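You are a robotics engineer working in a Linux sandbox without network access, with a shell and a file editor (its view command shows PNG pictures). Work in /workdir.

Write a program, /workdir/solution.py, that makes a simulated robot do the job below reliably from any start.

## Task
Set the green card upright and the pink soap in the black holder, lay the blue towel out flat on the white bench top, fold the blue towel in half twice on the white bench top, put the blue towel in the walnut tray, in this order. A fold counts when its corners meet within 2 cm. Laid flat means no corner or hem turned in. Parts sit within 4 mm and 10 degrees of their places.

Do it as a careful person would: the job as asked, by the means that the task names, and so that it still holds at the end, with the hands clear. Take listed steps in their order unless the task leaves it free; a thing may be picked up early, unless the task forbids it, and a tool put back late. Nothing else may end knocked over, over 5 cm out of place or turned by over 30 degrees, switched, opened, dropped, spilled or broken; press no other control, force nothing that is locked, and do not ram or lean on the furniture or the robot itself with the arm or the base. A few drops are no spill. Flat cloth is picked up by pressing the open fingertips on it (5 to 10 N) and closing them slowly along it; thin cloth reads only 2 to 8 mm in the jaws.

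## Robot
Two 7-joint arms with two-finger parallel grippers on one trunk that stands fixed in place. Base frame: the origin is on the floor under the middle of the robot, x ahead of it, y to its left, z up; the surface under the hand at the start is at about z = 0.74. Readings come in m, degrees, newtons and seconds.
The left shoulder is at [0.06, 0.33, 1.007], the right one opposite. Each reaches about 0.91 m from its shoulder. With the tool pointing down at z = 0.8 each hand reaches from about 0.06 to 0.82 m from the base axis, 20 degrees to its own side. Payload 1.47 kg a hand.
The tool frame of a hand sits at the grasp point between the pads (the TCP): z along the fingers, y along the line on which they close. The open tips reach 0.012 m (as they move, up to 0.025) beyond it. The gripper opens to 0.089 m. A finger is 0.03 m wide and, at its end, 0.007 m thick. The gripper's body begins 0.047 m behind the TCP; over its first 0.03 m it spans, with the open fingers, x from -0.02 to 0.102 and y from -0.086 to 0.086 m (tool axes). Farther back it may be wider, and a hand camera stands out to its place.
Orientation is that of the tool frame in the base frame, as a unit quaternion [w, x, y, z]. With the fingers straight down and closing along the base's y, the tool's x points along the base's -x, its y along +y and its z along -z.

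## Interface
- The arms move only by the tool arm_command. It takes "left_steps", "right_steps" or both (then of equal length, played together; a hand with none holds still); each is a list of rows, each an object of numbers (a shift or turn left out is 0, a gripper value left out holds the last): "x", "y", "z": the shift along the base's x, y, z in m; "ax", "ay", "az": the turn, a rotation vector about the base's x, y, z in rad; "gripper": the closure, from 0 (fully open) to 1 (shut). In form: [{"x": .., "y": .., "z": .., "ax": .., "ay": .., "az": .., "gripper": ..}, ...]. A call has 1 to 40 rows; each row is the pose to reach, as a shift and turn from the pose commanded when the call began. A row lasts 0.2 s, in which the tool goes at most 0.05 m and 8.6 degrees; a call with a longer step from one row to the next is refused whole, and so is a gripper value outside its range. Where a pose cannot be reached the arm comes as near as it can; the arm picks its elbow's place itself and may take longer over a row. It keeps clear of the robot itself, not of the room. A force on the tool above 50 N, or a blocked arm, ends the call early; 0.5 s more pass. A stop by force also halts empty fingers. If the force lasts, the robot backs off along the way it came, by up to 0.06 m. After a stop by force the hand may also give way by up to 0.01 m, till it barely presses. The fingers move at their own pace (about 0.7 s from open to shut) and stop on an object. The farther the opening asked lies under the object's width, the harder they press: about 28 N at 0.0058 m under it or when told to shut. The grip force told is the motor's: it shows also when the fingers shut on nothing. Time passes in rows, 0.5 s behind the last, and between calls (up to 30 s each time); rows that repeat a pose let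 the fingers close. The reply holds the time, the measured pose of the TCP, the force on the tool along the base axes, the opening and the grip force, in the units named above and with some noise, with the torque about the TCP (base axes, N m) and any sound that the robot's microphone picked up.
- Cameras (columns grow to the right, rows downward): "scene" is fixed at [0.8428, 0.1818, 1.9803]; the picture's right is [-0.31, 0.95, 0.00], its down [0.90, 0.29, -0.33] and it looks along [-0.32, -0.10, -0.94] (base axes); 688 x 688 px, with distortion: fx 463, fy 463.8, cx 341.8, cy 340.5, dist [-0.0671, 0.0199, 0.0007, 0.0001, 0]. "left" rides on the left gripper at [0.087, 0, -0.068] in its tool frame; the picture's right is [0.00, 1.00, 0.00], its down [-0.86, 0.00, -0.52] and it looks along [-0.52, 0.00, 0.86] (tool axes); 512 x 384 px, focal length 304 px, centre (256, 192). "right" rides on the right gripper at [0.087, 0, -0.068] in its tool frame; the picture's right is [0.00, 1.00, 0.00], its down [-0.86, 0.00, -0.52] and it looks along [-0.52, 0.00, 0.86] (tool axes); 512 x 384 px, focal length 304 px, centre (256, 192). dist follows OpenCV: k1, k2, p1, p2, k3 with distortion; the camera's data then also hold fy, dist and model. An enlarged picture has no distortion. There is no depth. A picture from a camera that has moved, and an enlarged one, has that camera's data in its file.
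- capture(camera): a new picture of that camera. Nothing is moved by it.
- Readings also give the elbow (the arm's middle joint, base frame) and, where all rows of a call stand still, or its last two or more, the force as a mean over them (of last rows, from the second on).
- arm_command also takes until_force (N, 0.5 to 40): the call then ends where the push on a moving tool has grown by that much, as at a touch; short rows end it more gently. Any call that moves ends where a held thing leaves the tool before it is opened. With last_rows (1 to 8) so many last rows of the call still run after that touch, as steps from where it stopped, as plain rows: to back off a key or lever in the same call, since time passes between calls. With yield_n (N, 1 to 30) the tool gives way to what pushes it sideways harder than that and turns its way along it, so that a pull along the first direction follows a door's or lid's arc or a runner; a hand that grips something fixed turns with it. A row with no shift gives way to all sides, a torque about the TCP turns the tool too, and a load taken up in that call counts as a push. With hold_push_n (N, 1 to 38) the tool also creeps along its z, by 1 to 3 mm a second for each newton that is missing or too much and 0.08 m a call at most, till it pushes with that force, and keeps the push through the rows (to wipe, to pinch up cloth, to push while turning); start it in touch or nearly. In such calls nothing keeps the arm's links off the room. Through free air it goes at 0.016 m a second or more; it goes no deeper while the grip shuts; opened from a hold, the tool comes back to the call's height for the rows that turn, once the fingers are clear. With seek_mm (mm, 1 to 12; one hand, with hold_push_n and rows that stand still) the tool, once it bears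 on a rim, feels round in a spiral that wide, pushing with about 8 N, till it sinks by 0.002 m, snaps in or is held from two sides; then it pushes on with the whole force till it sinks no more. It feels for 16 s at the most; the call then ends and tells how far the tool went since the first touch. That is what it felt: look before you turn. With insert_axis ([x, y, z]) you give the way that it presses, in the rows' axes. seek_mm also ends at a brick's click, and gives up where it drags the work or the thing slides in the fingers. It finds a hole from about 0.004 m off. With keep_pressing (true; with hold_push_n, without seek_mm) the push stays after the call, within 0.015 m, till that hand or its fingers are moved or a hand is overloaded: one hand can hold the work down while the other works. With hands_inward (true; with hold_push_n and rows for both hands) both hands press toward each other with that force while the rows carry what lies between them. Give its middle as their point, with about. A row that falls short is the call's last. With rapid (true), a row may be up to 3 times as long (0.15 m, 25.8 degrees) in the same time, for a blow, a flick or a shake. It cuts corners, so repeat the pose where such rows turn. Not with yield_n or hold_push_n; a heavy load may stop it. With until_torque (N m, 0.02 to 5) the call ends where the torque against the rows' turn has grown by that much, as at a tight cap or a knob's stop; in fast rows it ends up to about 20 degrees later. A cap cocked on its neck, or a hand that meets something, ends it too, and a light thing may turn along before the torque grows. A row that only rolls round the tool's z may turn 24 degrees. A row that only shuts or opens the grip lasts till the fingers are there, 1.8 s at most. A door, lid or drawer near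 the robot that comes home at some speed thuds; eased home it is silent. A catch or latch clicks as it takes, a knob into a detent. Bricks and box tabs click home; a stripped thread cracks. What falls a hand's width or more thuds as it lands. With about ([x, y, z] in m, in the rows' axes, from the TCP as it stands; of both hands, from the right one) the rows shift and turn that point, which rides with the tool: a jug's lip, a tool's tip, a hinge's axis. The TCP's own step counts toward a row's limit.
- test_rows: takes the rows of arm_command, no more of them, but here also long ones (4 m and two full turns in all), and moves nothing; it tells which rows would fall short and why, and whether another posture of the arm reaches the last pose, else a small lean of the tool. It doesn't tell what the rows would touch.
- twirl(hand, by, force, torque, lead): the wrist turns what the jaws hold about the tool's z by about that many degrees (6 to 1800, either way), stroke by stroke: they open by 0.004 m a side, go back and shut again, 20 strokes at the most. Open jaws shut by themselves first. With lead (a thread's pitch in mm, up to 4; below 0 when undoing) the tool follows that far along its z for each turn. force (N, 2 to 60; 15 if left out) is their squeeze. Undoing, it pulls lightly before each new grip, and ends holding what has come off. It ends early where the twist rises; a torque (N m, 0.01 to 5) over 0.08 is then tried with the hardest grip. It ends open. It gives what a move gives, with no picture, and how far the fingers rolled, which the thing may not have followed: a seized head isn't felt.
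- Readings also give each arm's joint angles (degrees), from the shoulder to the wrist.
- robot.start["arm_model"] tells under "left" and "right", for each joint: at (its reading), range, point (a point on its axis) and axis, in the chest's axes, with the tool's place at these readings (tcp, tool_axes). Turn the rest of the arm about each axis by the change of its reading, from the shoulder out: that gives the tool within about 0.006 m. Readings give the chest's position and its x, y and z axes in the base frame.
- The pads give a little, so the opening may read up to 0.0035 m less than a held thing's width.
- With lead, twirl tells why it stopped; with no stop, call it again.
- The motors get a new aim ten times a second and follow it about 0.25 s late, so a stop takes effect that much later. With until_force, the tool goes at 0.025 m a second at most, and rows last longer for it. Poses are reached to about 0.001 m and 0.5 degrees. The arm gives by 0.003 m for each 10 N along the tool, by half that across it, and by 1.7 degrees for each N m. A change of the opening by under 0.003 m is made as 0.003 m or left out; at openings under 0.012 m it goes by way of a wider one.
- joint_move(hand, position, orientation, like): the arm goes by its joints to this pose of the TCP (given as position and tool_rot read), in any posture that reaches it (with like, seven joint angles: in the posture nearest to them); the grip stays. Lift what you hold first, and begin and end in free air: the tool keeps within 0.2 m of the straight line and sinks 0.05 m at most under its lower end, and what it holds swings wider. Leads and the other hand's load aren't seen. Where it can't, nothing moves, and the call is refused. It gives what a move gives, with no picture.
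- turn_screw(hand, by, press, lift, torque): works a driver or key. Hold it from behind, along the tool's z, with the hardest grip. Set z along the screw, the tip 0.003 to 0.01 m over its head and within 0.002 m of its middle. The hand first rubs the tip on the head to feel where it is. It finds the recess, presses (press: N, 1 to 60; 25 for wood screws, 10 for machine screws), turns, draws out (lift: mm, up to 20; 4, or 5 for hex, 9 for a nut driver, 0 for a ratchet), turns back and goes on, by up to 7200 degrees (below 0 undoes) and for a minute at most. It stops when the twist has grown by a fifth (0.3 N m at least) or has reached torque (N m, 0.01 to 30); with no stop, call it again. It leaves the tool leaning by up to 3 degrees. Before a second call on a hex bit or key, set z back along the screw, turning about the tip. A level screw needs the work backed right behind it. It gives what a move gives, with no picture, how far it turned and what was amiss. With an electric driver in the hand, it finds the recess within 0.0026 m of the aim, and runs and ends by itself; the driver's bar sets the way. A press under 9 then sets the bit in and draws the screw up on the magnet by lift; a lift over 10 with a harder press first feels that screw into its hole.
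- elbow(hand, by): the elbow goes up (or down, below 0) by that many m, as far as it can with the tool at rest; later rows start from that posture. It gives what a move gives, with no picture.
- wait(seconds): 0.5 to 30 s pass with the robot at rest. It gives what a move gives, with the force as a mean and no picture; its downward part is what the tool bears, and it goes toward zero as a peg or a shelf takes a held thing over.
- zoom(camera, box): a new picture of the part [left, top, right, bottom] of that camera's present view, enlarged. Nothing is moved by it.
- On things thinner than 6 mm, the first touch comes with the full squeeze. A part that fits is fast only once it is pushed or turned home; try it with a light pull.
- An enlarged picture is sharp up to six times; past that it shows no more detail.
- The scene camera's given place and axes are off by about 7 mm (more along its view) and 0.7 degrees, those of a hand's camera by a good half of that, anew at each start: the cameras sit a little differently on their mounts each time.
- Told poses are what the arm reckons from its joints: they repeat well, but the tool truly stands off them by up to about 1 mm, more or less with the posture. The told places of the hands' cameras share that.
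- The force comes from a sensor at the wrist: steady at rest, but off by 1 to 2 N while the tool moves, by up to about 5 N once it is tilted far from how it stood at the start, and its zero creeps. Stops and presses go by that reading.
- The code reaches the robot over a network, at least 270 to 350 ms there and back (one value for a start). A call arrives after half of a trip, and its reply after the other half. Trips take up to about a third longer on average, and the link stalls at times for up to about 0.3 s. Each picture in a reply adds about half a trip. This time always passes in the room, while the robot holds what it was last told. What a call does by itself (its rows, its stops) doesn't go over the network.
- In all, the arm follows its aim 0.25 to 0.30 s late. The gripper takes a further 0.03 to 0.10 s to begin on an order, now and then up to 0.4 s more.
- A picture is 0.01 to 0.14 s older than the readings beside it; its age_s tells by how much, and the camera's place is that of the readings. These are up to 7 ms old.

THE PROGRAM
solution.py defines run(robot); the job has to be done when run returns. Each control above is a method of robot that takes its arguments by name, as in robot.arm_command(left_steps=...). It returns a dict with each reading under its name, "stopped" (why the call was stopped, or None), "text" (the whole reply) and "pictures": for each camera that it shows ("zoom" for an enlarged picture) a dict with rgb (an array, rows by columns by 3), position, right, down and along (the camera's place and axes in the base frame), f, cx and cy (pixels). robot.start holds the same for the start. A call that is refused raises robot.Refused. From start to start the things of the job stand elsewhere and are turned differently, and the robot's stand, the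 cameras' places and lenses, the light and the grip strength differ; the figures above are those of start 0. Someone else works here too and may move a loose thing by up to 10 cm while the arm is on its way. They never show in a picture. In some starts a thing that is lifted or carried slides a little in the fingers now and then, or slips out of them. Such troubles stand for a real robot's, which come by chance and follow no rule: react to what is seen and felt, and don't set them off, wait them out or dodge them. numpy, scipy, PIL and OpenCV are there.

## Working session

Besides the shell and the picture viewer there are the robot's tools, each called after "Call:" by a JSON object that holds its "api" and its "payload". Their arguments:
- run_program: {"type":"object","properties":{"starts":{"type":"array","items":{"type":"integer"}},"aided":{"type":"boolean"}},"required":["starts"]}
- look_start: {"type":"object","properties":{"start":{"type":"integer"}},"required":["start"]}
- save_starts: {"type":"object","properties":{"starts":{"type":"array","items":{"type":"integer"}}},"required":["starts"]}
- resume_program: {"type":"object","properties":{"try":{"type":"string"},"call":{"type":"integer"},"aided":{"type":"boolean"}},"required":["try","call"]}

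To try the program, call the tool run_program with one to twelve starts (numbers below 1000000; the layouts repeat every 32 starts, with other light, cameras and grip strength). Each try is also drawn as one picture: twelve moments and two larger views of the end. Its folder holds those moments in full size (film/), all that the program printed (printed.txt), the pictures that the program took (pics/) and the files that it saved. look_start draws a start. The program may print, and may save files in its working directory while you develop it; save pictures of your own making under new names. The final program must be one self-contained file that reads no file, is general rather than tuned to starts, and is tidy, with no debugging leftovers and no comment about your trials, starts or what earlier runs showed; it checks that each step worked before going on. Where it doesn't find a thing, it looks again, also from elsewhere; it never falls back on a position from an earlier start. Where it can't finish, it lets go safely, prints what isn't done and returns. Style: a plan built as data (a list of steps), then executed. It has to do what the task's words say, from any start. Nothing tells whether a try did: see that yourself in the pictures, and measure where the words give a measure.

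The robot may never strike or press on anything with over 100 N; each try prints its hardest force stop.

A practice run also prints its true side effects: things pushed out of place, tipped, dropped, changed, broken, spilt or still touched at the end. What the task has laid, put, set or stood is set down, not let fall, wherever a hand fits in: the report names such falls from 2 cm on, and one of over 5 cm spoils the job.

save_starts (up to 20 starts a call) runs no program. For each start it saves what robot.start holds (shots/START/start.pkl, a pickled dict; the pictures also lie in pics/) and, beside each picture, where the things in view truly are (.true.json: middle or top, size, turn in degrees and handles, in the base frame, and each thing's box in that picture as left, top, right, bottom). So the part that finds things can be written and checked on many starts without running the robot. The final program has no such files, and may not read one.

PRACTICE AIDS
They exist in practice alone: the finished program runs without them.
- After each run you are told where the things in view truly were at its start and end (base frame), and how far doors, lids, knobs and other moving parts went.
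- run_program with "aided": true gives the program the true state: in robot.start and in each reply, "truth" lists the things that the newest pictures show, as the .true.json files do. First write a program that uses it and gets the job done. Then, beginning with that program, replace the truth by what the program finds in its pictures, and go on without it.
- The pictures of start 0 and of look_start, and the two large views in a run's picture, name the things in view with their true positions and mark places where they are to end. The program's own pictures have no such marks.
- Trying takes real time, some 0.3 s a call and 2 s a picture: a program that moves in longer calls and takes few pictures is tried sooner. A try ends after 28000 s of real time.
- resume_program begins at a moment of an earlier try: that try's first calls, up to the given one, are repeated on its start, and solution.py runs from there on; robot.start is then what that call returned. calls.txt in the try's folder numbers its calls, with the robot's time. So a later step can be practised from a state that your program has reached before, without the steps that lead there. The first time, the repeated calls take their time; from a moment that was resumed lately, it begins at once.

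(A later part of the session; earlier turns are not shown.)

```bash
cd /workdir; cat src/g_parts.py src/h_cloth.py
```

```text
# ---------------------------------------------------------------- the card and the soap

class Part:
    """A thing that goes into the holder, and how it is handled."""

    def __init__(self, shape, seat, sink, leeway, grasp_height, turns, spare, feel):
        self.shape, self.seat, self.sink, self.leeway = shape, seat, sink, leeway
        self.grasp_height, self.turns, self.spare, self.feel = grasp_height, turns, spare, feel

    def width(self, turn_by):
        return self.shape.size[0 if turn_by % 180 else 1]


CARD_PART = Part(CARD, Holder.SLOT, sink=0.014, leeway=(0.0025, 0.004, 0.004), grasp_height=0.048, turns=(0, 180),
                 spare=0.02, feel=[(0, 0), (0, 1.2), (0, -1.2), (0, 2.4), (0, -2.4)])
SOAP_PART = Part(SOAP, Holder.RECESS, sink=0.0055, leeway=(0.004, 0.007, 0.004), grasp_height=0.0035,
                 turns=(90, 270, 0, 180), spare=0.013, feel=[(0, 0), (0, 0), (0, 1.5), (0, -1.5), (1.5, 0), (-1.5, 0)])


class Fitter:
    """Sets parts into the holder."""

    def __init__(self, station):
        self.station, self.rig, self.eyes = station, station.rig, station.eyes
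        self.trued, self.depth_error = set(), 0.0

    def choose_hand(self, part):
        places = [self.station.where(shape).origin for shape in (part.shape, HOLDER)]
        reach = {h: max(np.linalg.norm((p - self.rig.chain[h].shoulder)[:2]) for p in places) for h in HANDS}
        return "left" if reach["left"] < max(0.69, reach["right"]) else "right"

    def awkwardness(self, hand, pose, opening, obstacles):
        roll = abs(self.rig.roll(hand, pose))
        return roll / 180 + 5 * (roll > 170) + 1000 * max(0.0, 0.006 - pose.clearance(obstacles, opening))

    def grasp(self, hand, part, frame):
        """The best pose in which to take a part, and by how much it is turned against the part."""
        obstacles = self.station.obstacles([part.shape]) if part.shape is SOAP else []
        options = []
        for turn_by in part.turns:
            opening = part.width(turn_by) + part.spare
            pose = Pose(frame.outward(UP * part.grasp_height), frame.yaw + turn_by, opening=opening)
            pose = self.rig.leaning(hand, pose)
            uneven = opening * abs(pose.axes[2, 1])
            cost = self.awkwardness(hand, pose, opening, obstacles) + 2 * (turn_by not in part.turns[:2]) + 500 * uneven
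            options.append((cost, turn_by, pose.but(UP * max(0.0, uneven / 2 - 0.003), opening=opening)))
        return min(options, key=lambda option: option[:2])[1:]

    def take(self, hand, part, lift=0.03):
        """Grips and lifts a part. Returns whether this grasp will do for setting it in."""
        def hover(frame):
            height = max(frame.origin[2] + part.shape.size[2] + 0.03, TOP + 0.09)
            return self.grasp(hand, part, frame)[1].but(z=height, opening=0.075)

        frame = self.station.home_in(hand, part.shape, hover)
        turn_by, pose = self.grasp(hand, part, frame)
        above = pose.but(z=frame.origin[2] + part.shape.size[2] + 0.008, opening=pose.opening)
        self.rig.go({hand: self.rig.route(hand, above.but(z=self.rig.position(hand)[2], opening=pose.opening), 0) + [above]}, 0.12)
        if self.rig.move({hand: [pose]}, 0.025, until_force=6):
            raise Trouble(f"the fingers met something beside the {part.shape.name}")
        self.rig.play({hand: [pose.but(opening=part.width(turn_by) + gap) for gap in (0.009, 0.005)]
                       + [pose.but(opening=max(0.0, part.width(turn_by) - 0.008))] * 3})
        upright = Pose(UP * (pose.position[2] - frame.origin[2]), turn_by,
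                       (pose.lean @ direction(pose.heading)) * direction(turn_by))
        self.station.held[hand], self.depth_error = (part.shape, upright.tool.inverse()), 0.0
        self.measure_grip(hand, part)
        if part.shape is SOAP:
            self.depth_error = self.station.held[hand][1].origin[2] - upright.tool.inverse().origin[2]
            self.station.held[hand] = part.shape, upright.tool.inverse()
        self.rig.go({hand: [self.rig.leaning(hand, pose.but(UP * lift))]}, 0.06)
        del self.station.things[part.shape]
        return turn_by in part.turns[:2]

    def measure_grip(self, hand, part):
        """Sees anew how a part sits between the fingers."""
        tool = self.rig.tool(hand)
        expected = tool @ self.station.held[hand][1]
        view = self.eyes.look(hand, part.shape.corners(expected, 0.012))
        if part.shape is SOAP:
            view.clear[:] = 1
        frame, share = part.shape.fit(view, expected, part.shape.colour(view), (0.004, 0.004, 0.002, 0.02, 0.02, 0.005))
        log('in hand', share, (tool.inverse() @ frame).origin * 1000, np.degrees(turn_vector(expected.axes.T @ frame.axes)))  # DEV
        if share < 0.3 or self.rig.opening(hand) < min(part.shape.size[:2]) - 0.005:
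            del self.station.held[hand]
            raise Trouble(f"the {part.shape.name} is not in the hand")
        self.station.held[hand] = part.shape, Frame(-UP * self.depth_error, np.eye(3)) @ tool.inverse() @ frame

    def seating(self, hand, part, holder):
        """The pose of the hand that puts the held part in its seat."""
        def cost(pose):
            if part.shape is CARD:
                return self.awkwardness(hand, pose, 0.0, [])
            return self.awkwardness(hand, pose, 0.0, []) + 2 * (direction(pose.heading) @ holder.axes[:2, 1] > 0)

        grip = self.station.held[hand][1]
        return min((Pose.of(holder @ Frame.level(part.seat, yaw) @ grip.inverse()) for yaw in (0, 180)), key=cost)

    def lower(self, hand, pose, height):
        """Lowers a held part, gently from that height above a pose on. Returns how far above the pose it ends."""
        start = pose.but(UP * height)
        self.rig.go({hand: [pose.but(z=self.rig.position(hand)[2]), start, start]}, 0.08)
        self.rig.go({hand: [start]})
        self.rig.move({hand: [pose.but(UP * -0.002)]}, 0.008, until_force=3.5)
        log('lowered', (self.rig.position(hand) - pose.position) * 1000, self.rig.force(hand), str(self.rig.state['stopped'])[:20])  # DEV
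        return self.rig.position(hand)[2] - pose.position[2]

    def release(self, hand, part, frame):
        pose, width = self.rig.pose(hand), self.rig.opening(hand)
        self.rig.play({hand: [pose.but(opening=width + share * part.spare) for share in (0.3, 0.6, 1.0, 1.0)]})
        del self.station.held[hand]
        self.station.things[part.shape] = frame
        self.rig.go({hand: [self.rig.leaning(hand, pose.but(z=TOP + 0.11))]}, 0.12)

    def set_aside(self, hand, part):
        """Puts a held part down where the hand can take it from any side."""
        grip = self.station.held[hand][1]
        frame = Frame.level(at_height(self.station.free_spots(hand, 0.1)[0], TOP), (self.rig.tool(hand) @ grip).yaw)
        pose = Pose.of(frame @ grip.inverse())
        self.rig.travel({hand: pose.but(UP * 0.03)}, TOP + 0.13)
        self.lower(hand, pose, 0.006)
        self.release(hand, part, frame)

    def true_up(self, hand):
        """Corrects the hand camera's distance from the fingertips by what two opposite views of the holder disagree in."""
        line = unit(Eyes.FINGERTIPS.mean(0) - self.eyes.mount[hand].origin)
        for _ in range(3):
            places, drifts = [], []
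            for roll in (-80, 80) if self.rig.roll(hand, self.rig.pose(hand)) < 0 else (80, -80):
                def hover(at):
                    heading = self.rig.chain[hand].azimuth(at.origin) + roll
                    return self.rig.leaning(hand, Pose(at_height(at.origin, TOP + 0.11), heading, opening=MAX_OPENING))

                places.append(self.station.home_in(hand, HOLDER, hover).outward(Holder.RECESS))
                ray, shift = places[-1] - self.station.last_view.position, self.rig.tool(hand).axes @ line
                drifts.append(shift - ray * shift[2] / ray[2])
            gap, drift = places[1] - places[0], drifts[0] - drifts[1]
            distance = gap @ drift / (drift @ drift)
            log('true up', distance * 1000, (distance * drift - gap) * 1000)  # DEV
            if abs(distance) < 0.012 and np.linalg.norm(distance * drift - gap) < 0.004:
                self.eyes.offset[hand] = self.eyes.offset[hand] + distance * line
                self.trued.add(hand)
                return

    def slide_card(self, hand):
        """Shifts the card along the slot by as much as it was seen to be off."""
        seat = self.station.things[HOLDER] @ Frame.level(Holder.SLOT, 0)
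        error = seat.inward(self.station.things[CARD].origin)[0] * seat.axes[:, 0]
        self.take(hand, CARD_PART, lift=0.004)
        self.lower(hand, self.rig.pose(hand).but(-error - UP * 0.004), 0.004)
        self.release(hand, CARD_PART, seat)

    def place(self, part):
        hand = self.choose_hand(part)
        if hand not in self.trued:
            self.true_up(hand)
        if part.shape is CARD and self.station.level(CARD) == TOP + part.seat[2]:
            return self.slide_card(hand)
        if not self.take(hand, part):
            self.set_aside(hand, part)
            self.take(hand, part)
        for offset in part.feel:
            holder = self.station.home_in(hand, HOLDER, lambda at: self.seating(hand, part, at).but(z=TOP + 0.1))
            self.measure_grip(hand, part)
            dev_parts(self, hand, part, holder)  # DEV
            pose = self.seating(hand, part, holder).but(holder.axes[:, :2] @ offset / 1000)
            if self.lower(hand, pose, part.sink + 0.004) < 0.55 * part.sink:
                return self.release(hand, part, holder @ Frame.level(part.seat, 0))
            self.rig.go({hand: [pose.but(z=TOP + 0.1)]}, 0.08)
        raise Trouble(f"the {part.shape.name} does not go into the holder")

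    def seated(self, part):
        """Whether a hand's camera shows the part in its seat."""
        station, hand = self.station, self.choose_hand(part)
        if station.level(part.shape) != TOP + part.seat[2]:
            return False

        def hover(holder):
            poses = [Pose(at_height(holder.outward(part.seat), TOP + 0.125), holder.yaw + turn_by, opening=MAX_OPENING)
                     for turn_by in (-90, -65, -115)]
            return self.rig.leaning(hand, next(p for p in poses if abs(self.rig.roll(hand, p)) < 168))

        seat = station.home_in(hand, HOLDER, hover) @ Frame.level(part.seat, 0)
        view = self.eyes.look(hand, part.shape.corners(seat, 0.02))
        shape, play = (SLOTTED_CARD, 0.02) if part.shape is CARD else (SUNK_SOAP, 0.003)
        frame, share = shape.fit(view, seat, shape.colour(view), (0.01, 0.003, 0.002, play, 0.03, 0.1))
        middle = seat.inward(frame.outward(UP * shape.bounds[1, 2] / 2)) - UP * shape.bounds[1, 2] / 2
        log('seated', part.shape.name, share, middle * 1000, frame.tilt, wrap(frame.yaw - seat.yaw))  # DEV
        if share < 0.5:
            del station.things[part.shape]
            return False
        station.things[part.shape] = Frame.level(at_height(frame.origin, seat.origin[2]), frame.yaw)
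        return np.all(np.abs(middle) < part.leeway) and frame.tilt < 7.5 and abs(wrap(frame.yaw - seat.yaw)) < 7


# ---------------------------------------------------------------- handling cloth

SIDE = {"left": 1, "right": -1}


class Room:
    """The free part of the bench."""

    def __init__(self, station):
        self.bench = station.bench
        self.shoulders = {h: chain.shoulder[:2] for h, chain in station.rig.chain.items()}
        self.grid = grid = Grid(self.bench.low - 0.4, self.bench.high + 0.3, 0.004)
        cells = np.insert(grid.places(np.ones(grid.shape, bool)), 2, TOP, axis=1)
        taken = KDTree(np.vstack([station.clutter, (9, 9)])).query(cells[:, :2], distance_upper_bound=0.02)[0] < 0.01
        for shape, extra in ((HOLDER, 0.006), (TRAY, 0.0)):
            taken |= np.all(np.abs(station.where(shape).inward(cells)[:, :2]) < shape.size[:2] / 2 + extra, axis=1)
        taken = ndimage.binary_fill_holes(taken.reshape(grid.shape))
        self.space = (ndimage.distance_transform_edt(~taken) - ndimage.distance_transform_edt(taken)) * grid.cell

    def apart(self, places):
        """How far the arms, seen from above, keep from each other with the hands at these places."""
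        gaps = []
        for hand in HANDS:
            arm, point = places[hand] - self.shoulders[hand], places[other(hand)] - self.shoulders[hand]
            share = np.clip(np.sum(arm * point, 1) / np.sum(arm * arm, 1), 0.0, 1.0)
            crossed = (SIDE[hand] * (arm[:, 0] * point[:, 1] - arm[:, 1] * point[:, 0]) > 0) & (share < 1)
            gaps.append(np.linalg.norm(point - share[:, None] * arm, axis=1) * np.where(crossed, -1, 1))
        return np.min(gaps, axis=0)

    def site(self, length, width, reaches, pairs=(), overhang=0.0, yaws=range(-45, 46, 5), taper=1.0):
        """The best place for a rectangle of cloth, whose back end may overhang and taper, after its cost.

        Each of `reaches` is a hand, a point of the rectangle and how far from the shoulder that may lie at most;
        each of `pairs` gives points at which the two hands have to be at once."""
        patch = np.array(list(product(np.linspace(-0.5, 0.5, 15), np.linspace(-0.5, 0.5, 9)))) * [length, width]
        patch[:, 1] *= np.minimum(taper + 1.4 * (patch[:, 0] / length + 0.5), 1.0)
        centres = self.bench.low + np.array(list(product(np.arange(0.08, 0.42, 0.01), np.arange(0.3, 1.05, 0.01))))
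        centres = centres[self.grid.read(self.space, centres) > min(0.1, 0.5 * self.grid.read(self.space, centres).max())]
        options = []
        for yaw in yaws:
            axes = turn(UP * math.radians(yaw))[:2, :2]
            points = centres[:, None] + patch @ axes.T
            space = self.grid.read(self.space, points).min(1)
            margin = self.bench.margin(points[:, patch[:, 0] >= overhang - length / 2]).min(1)
            cost = (100 * np.maximum(0.008 - space, 0) + 400 * np.maximum(-0.01 - space, 0) + 3 * np.maximum(0.06 - space, 0)
                    + 100 * np.maximum(0.015 - margin, 0) + 3 * np.maximum(0.05 - margin, 0)
                    + 0.002 * abs(wrap(yaw, 180)) + 4 * np.maximum(0.29 - points[..., 0].min(1), 0))
            for hand, point, limit in reaches:
                reach = np.linalg.norm(centres + axes @ point - self.shoulders[hand], axis=1)
                cost += 2 * np.maximum(reach - limit + 0.1, 0) + 25 * np.maximum(reach - limit, 0)
            for pair in pairs:
                cost += 15 * np.maximum(0.2 - self.apart({h: centres + axes @ point for h, point in pair.items()}), 0)
            options.append((cost.min(), yaw, centres[cost.argmin()]))
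        cost, yaw, centre = min(options, key=lambda option: option[0])
        return cost, Frame.level(at_height(centre, TOP), yaw)


class Pinch:
    """Where and how cloth is taken. The fingers close across `hem`, which points from the grip along the held edge."""

    def __init__(self, place, hem, opening=0.05, force=8.0, tilt=(0.0, 0.0), height=0.008):
        self.place, self.hem = np.array(place, float), np.array(hem, float)
        self.opening, self.force, self.tilt, self.height = opening, force, np.array(tilt, float), height

    @classmethod
    def at(cls, corner, along):
        """Across the one of a corner's hems that runs nearest to `along`."""
        hem, side = sorted(corner.edges, key=lambda edge: -edge @ along)
        return cls(corner.tip + 0.019 * hem + 0.021 * side, hem)


class Cloth:
    """Sees, pinches, carries and lays the towel."""

    def __init__(self, station):
        self.station, self.rig, self.eyes = station, station.rig, station.eyes
        self.holding = station.pinching
        self.centre = None

    def park(self, but=(), back=0.0):
        self.station.park([h for h in HANDS if h not in self.holding and h not in but], back)

    def look(self, z=TOP + 0.005):
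        """The towel's silhouette in the scene camera, with the free hands out of the way."""
        self.park()
        for _ in range(3):
            if self.centre is None:
                self.centre = self.find()
            view = self.eyes.look("scene", self.station.level_points(self.centre - 0.27, self.centre + 0.27, 2))
            outline = Outline(view, self.centre, 0.36, z)
            dev_outline(self, view, outline)  # DEV
            if outline.area < 0.008:
                self.centre = None
                continue
            self.centre = (outline.border.min(0) + outline.border.max(0)) / 2
            if view.inside(view.project(np.insert(outline.border, 2, TOP, axis=1)), 3).mean() > 0.97:
                break
        if self.centre is None:
            raise Trouble("the blue towel is not to be seen")
        self.station.heap = outline.points[::9]
        return outline

    def find(self):
        bench = self.station.bench
        for back in (0.0, 0.1):
            self.park(back=back)
            outline = Outline(self.eyes.look("scene"), (bench.low + bench.high) / 2, 0.72)
            if outline.area > 0.008:
                return outline.points.mean(0)
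        raise Trouble("the blue towel is not to be seen")

    def pose_for(self, hand, pinch, facing):
        """The open fingertips just over the cloth, both equally high unless the pinch has a tilt."""
        pose = Pose(at_height(pinch.place, TOP + pinch.height), angle_of(pinch.hem) + facing, pinch.tilt, pinch.opening)
        pose = self.rig.leaning(hand, pose, pinch.hem)
        return pose.but(UP * 0.012 * abs(pose.axes[2, 0]), opening=pinch.opening)

    def effort(self, hand, pose):
        roll = abs(self.rig.roll(hand, pose))
        return (roll / 180 + 0.3 * max(roll - 160, 0) + 10 * (roll > 172) + (np.linalg.norm(pose.lean) / 14) ** 2
                + 2000 * self.rig.chain[hand].overreach(pose.position, pose.lean))

    def approach(self, hand, pinch):
        """The better way round for the hand at a pinch, after its cost; above 10 it is not to be had."""
        options, obstacles = [], self.station.obstacles()
        for facing in (180, 0):
            pose = self.pose_for(hand, pinch, facing)
            cost = (self.effort(hand, pose) + (facing == 0) + 1500 * max(0.008 - pose.clearance(obstacles, pinch.opening), 0)
                    + 500 * max(0.022 - self.station.bench.margin(pinch.place), 0))
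            if other(hand) in self.holding:
                cost += 250 * max(0.05 - min(self.rig.gap({hand: pose.but(UP * z)}) for z in (0.0, 0.11)), 0)
            options.append((cost, facing))
        return min(options)

    def close_look(self, hand, corner, z=TOP + 0.005, within=0.035):
        """A corner as the hand's camera shows it, or None where it is not near its expected place."""
        view = self.eyes.look(hand, self.station.level_points(corner.tip - within - 0.04, corner.tip + within + 0.04, 2))
        outline = Outline(view, corner.tip, within + 0.065, z)
        near = [c for c in outline.corners if np.linalg.norm(c.tip - corner.tip) < within and c.inward @ corner.inward > 0.85]
        dev_corner(self, hand, view, outline, corner, near)  # DEV
        return near[0] if near else None

    def hover(self, pinches, facings):
        self.park(but=pinches)
        self.rig.travel({h: self.pose_for(h, p, facings[h]).but(z=TOP + 0.1, opening=p.opening) for h, p in pinches.items()})

    def take_corners(self, corners, hems):
        """Hovers over corners, looks at them closely and pinches each across a hem. Returns them as last seen."""
        pinches = {h: Pinch.at(corner, hems[h]) for h, corner in corners.items()}
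        facings = {h: self.approach(h, pinch)[1] for h, pinch in pinches.items()}
        self.hover(pinches, facings)
        closer = {h: self.close_look(h, corner) for h, corner in corners.items()}
        if not all(closer.values()):
            raise Trouble("a corner of the towel is not where it was")
        self.pinch({h: Pinch.at(corner, hems[h]) for h, corner in closer.items()}, facings)
        return closer

    def pinch(self, pinches, facings, feel=False):
        """Lowers the open fingertips, presses them on the cloth and closes them slowly."""
        poses = {h: self.pose_for(h, pinch, facings[h]) for h, pinch in pinches.items()}
        above = {h: self.rig.leaning(h, pose.but(z=TOP + 0.06, opening=pose.opening)) for h, pose in poses.items()}
        self.rig.go({h: [above[h]] + [poses[h]] * (not feel) for h in poses}, 0.12)
        if feel:
            self.rig.move({h: [pose] for h, pose in poses.items()}, 0.025, until_force=3)
        rows = {h: [self.rig.pose(h).but(opening=p.opening * share) for share in (1, 1, 1, 1, 0.67, 0.33, 0)]
                for h, p in pinches.items()}
        self.holding.update(facings)
        self.rig.play(rows, hold_push_n=max(p.force for p in pinches.values()))
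        show(self.rig, 'pinched lean %s' % [round(np.linalg.norm(p.lean)) for p in poses.values()])  # DEV
        self.check_grips()

    def empty_hands(self):
        return [h for h in self.holding if self.rig.opening(h) < 0.0018]

    def check_grips(self):
        if self.empty_hands():
            raise Trouble("the fingers hold no cloth")

    def let_go(self, hands, opening=0.05):
        poses = {h: self.rig.pose(h) for h in hands}
        for hand in poses:
            self.holding.pop(hand, None)
        if poses:
            self.rig.move({h: [pose.but(opening=opening)] * 3 + [self.rig.leaning(h, pose.but(z=max(TOP + 0.13, pose.position[2])))]
                           for h, pose in poses.items()}, 0.18)

    def put_down(self):
        """Lowers whatever cloth is held onto free bench and lets go of it."""
        self.let_go(self.empty_hands())
        self.park()
        if self.holding and (self.edge()[0][2] > TOP + 0.05 or self.station.bench.margin(self.edge()[0]) < 0.02):
            site = Room(self.station).site(0.34, 0.3, [(h, (0.1, SIDE[h] * 0.1), 0.7) for h in self.holding])[1]
            self.raise_grips()
            self.carry(site, [(-0.05, 0.35), (0.1, 0.035)], 0.2 * (len(self.holding) - 1))
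        self.let_go(self.holding)

    def edge(self):
        """The middle, direction and span of what the hands hold."""
        places = [self.rig.position(h) for h in HANDS if h in self.holding]
        line = places[0] - places[-1]
        return np.mean(places, 0), wrap(angle_of(line) - 90), np.linalg.norm(line[:2])

    def path(self, stops, twist=0.0):
        """The holding hands' poses through these stops: each a middle, a direction and a span of the held edge."""
        middle, yaw, span = self.edge()
        last, line = np.r_[middle, yaw if len(self.holding) == 2 else stops[0][1], span], []
        for index, (middle, yaw, span) in enumerate(stops):
            stop = np.r_[middle, yaw, span]
            count = math.ceil(max(np.linalg.norm((stop - last)[:3]) / 0.085, abs(stop[3] - last[3]) / 20, 1))
            line += [(last + share * (stop - last), (1 - share) * (index == 0)) for share in np.linspace(0, 1, count + 1)[1:]]
            last = stop
        paths = {}
        for hand, facing in self.holding.items():
            places = [stop[:3] + at_height(SIDE[hand] * stop[4] / 2 * across(direction(stop[3])), 0.0) for stop, _ in line]
            azimuths = np.array([self.rig.chain[hand].azimuth(place) for place in places])
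            rolls = np.array([stop[3] for stop, _ in line]) - 90 * SIDE[hand] + facing + twist - azimuths
            rolls = np.unwrap(np.r_[self.rig.roll(hand, self.rig.pose(hand)), rolls], period=360)
            rolls = np.clip(rolls[1:] + (rolls[0] - rolls[1]) * np.array([lag for _, lag in line]), -160, 160)
            paths[hand] = [self.rig.leaning(hand, Pose(*pose)) for pose in zip(places, azimuths + rolls)]
        return paths

    def carry(self, site, stops, span=0.0, twist=0.0):
        """Takes the held edge along a site's middle line, through stops given by their place along it and height."""
        self.rig.go(self.path([(site.outward((x, 0.0, z)), wrap(site.yaw, 180), span) for x, z in stops], twist), 0.22)
        self.check_grips()

    def raise_grips(self, z=TOP + 0.11):
        self.rig.go({h: [self.rig.leaning(h, self.rig.pose(h).but(z=max(z, self.rig.position(h)[2])))] for h in self.holding}, 0.15)
        self.check_grips()

    def stretch(self, limit):
        """Draws the hands apart till the cloth is taut. Returns the span."""
        middle, yaw, _ = self.edge()
        stopped = self.rig.move(self.path([(middle, yaw, limit)]), 0.025, until_force=2)
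        show(self.rig, f'stretched {self.edge()[2]:.3f}')  # DEV
        self.check_grips()
        return self.edge()[2] if stopped else limit
```

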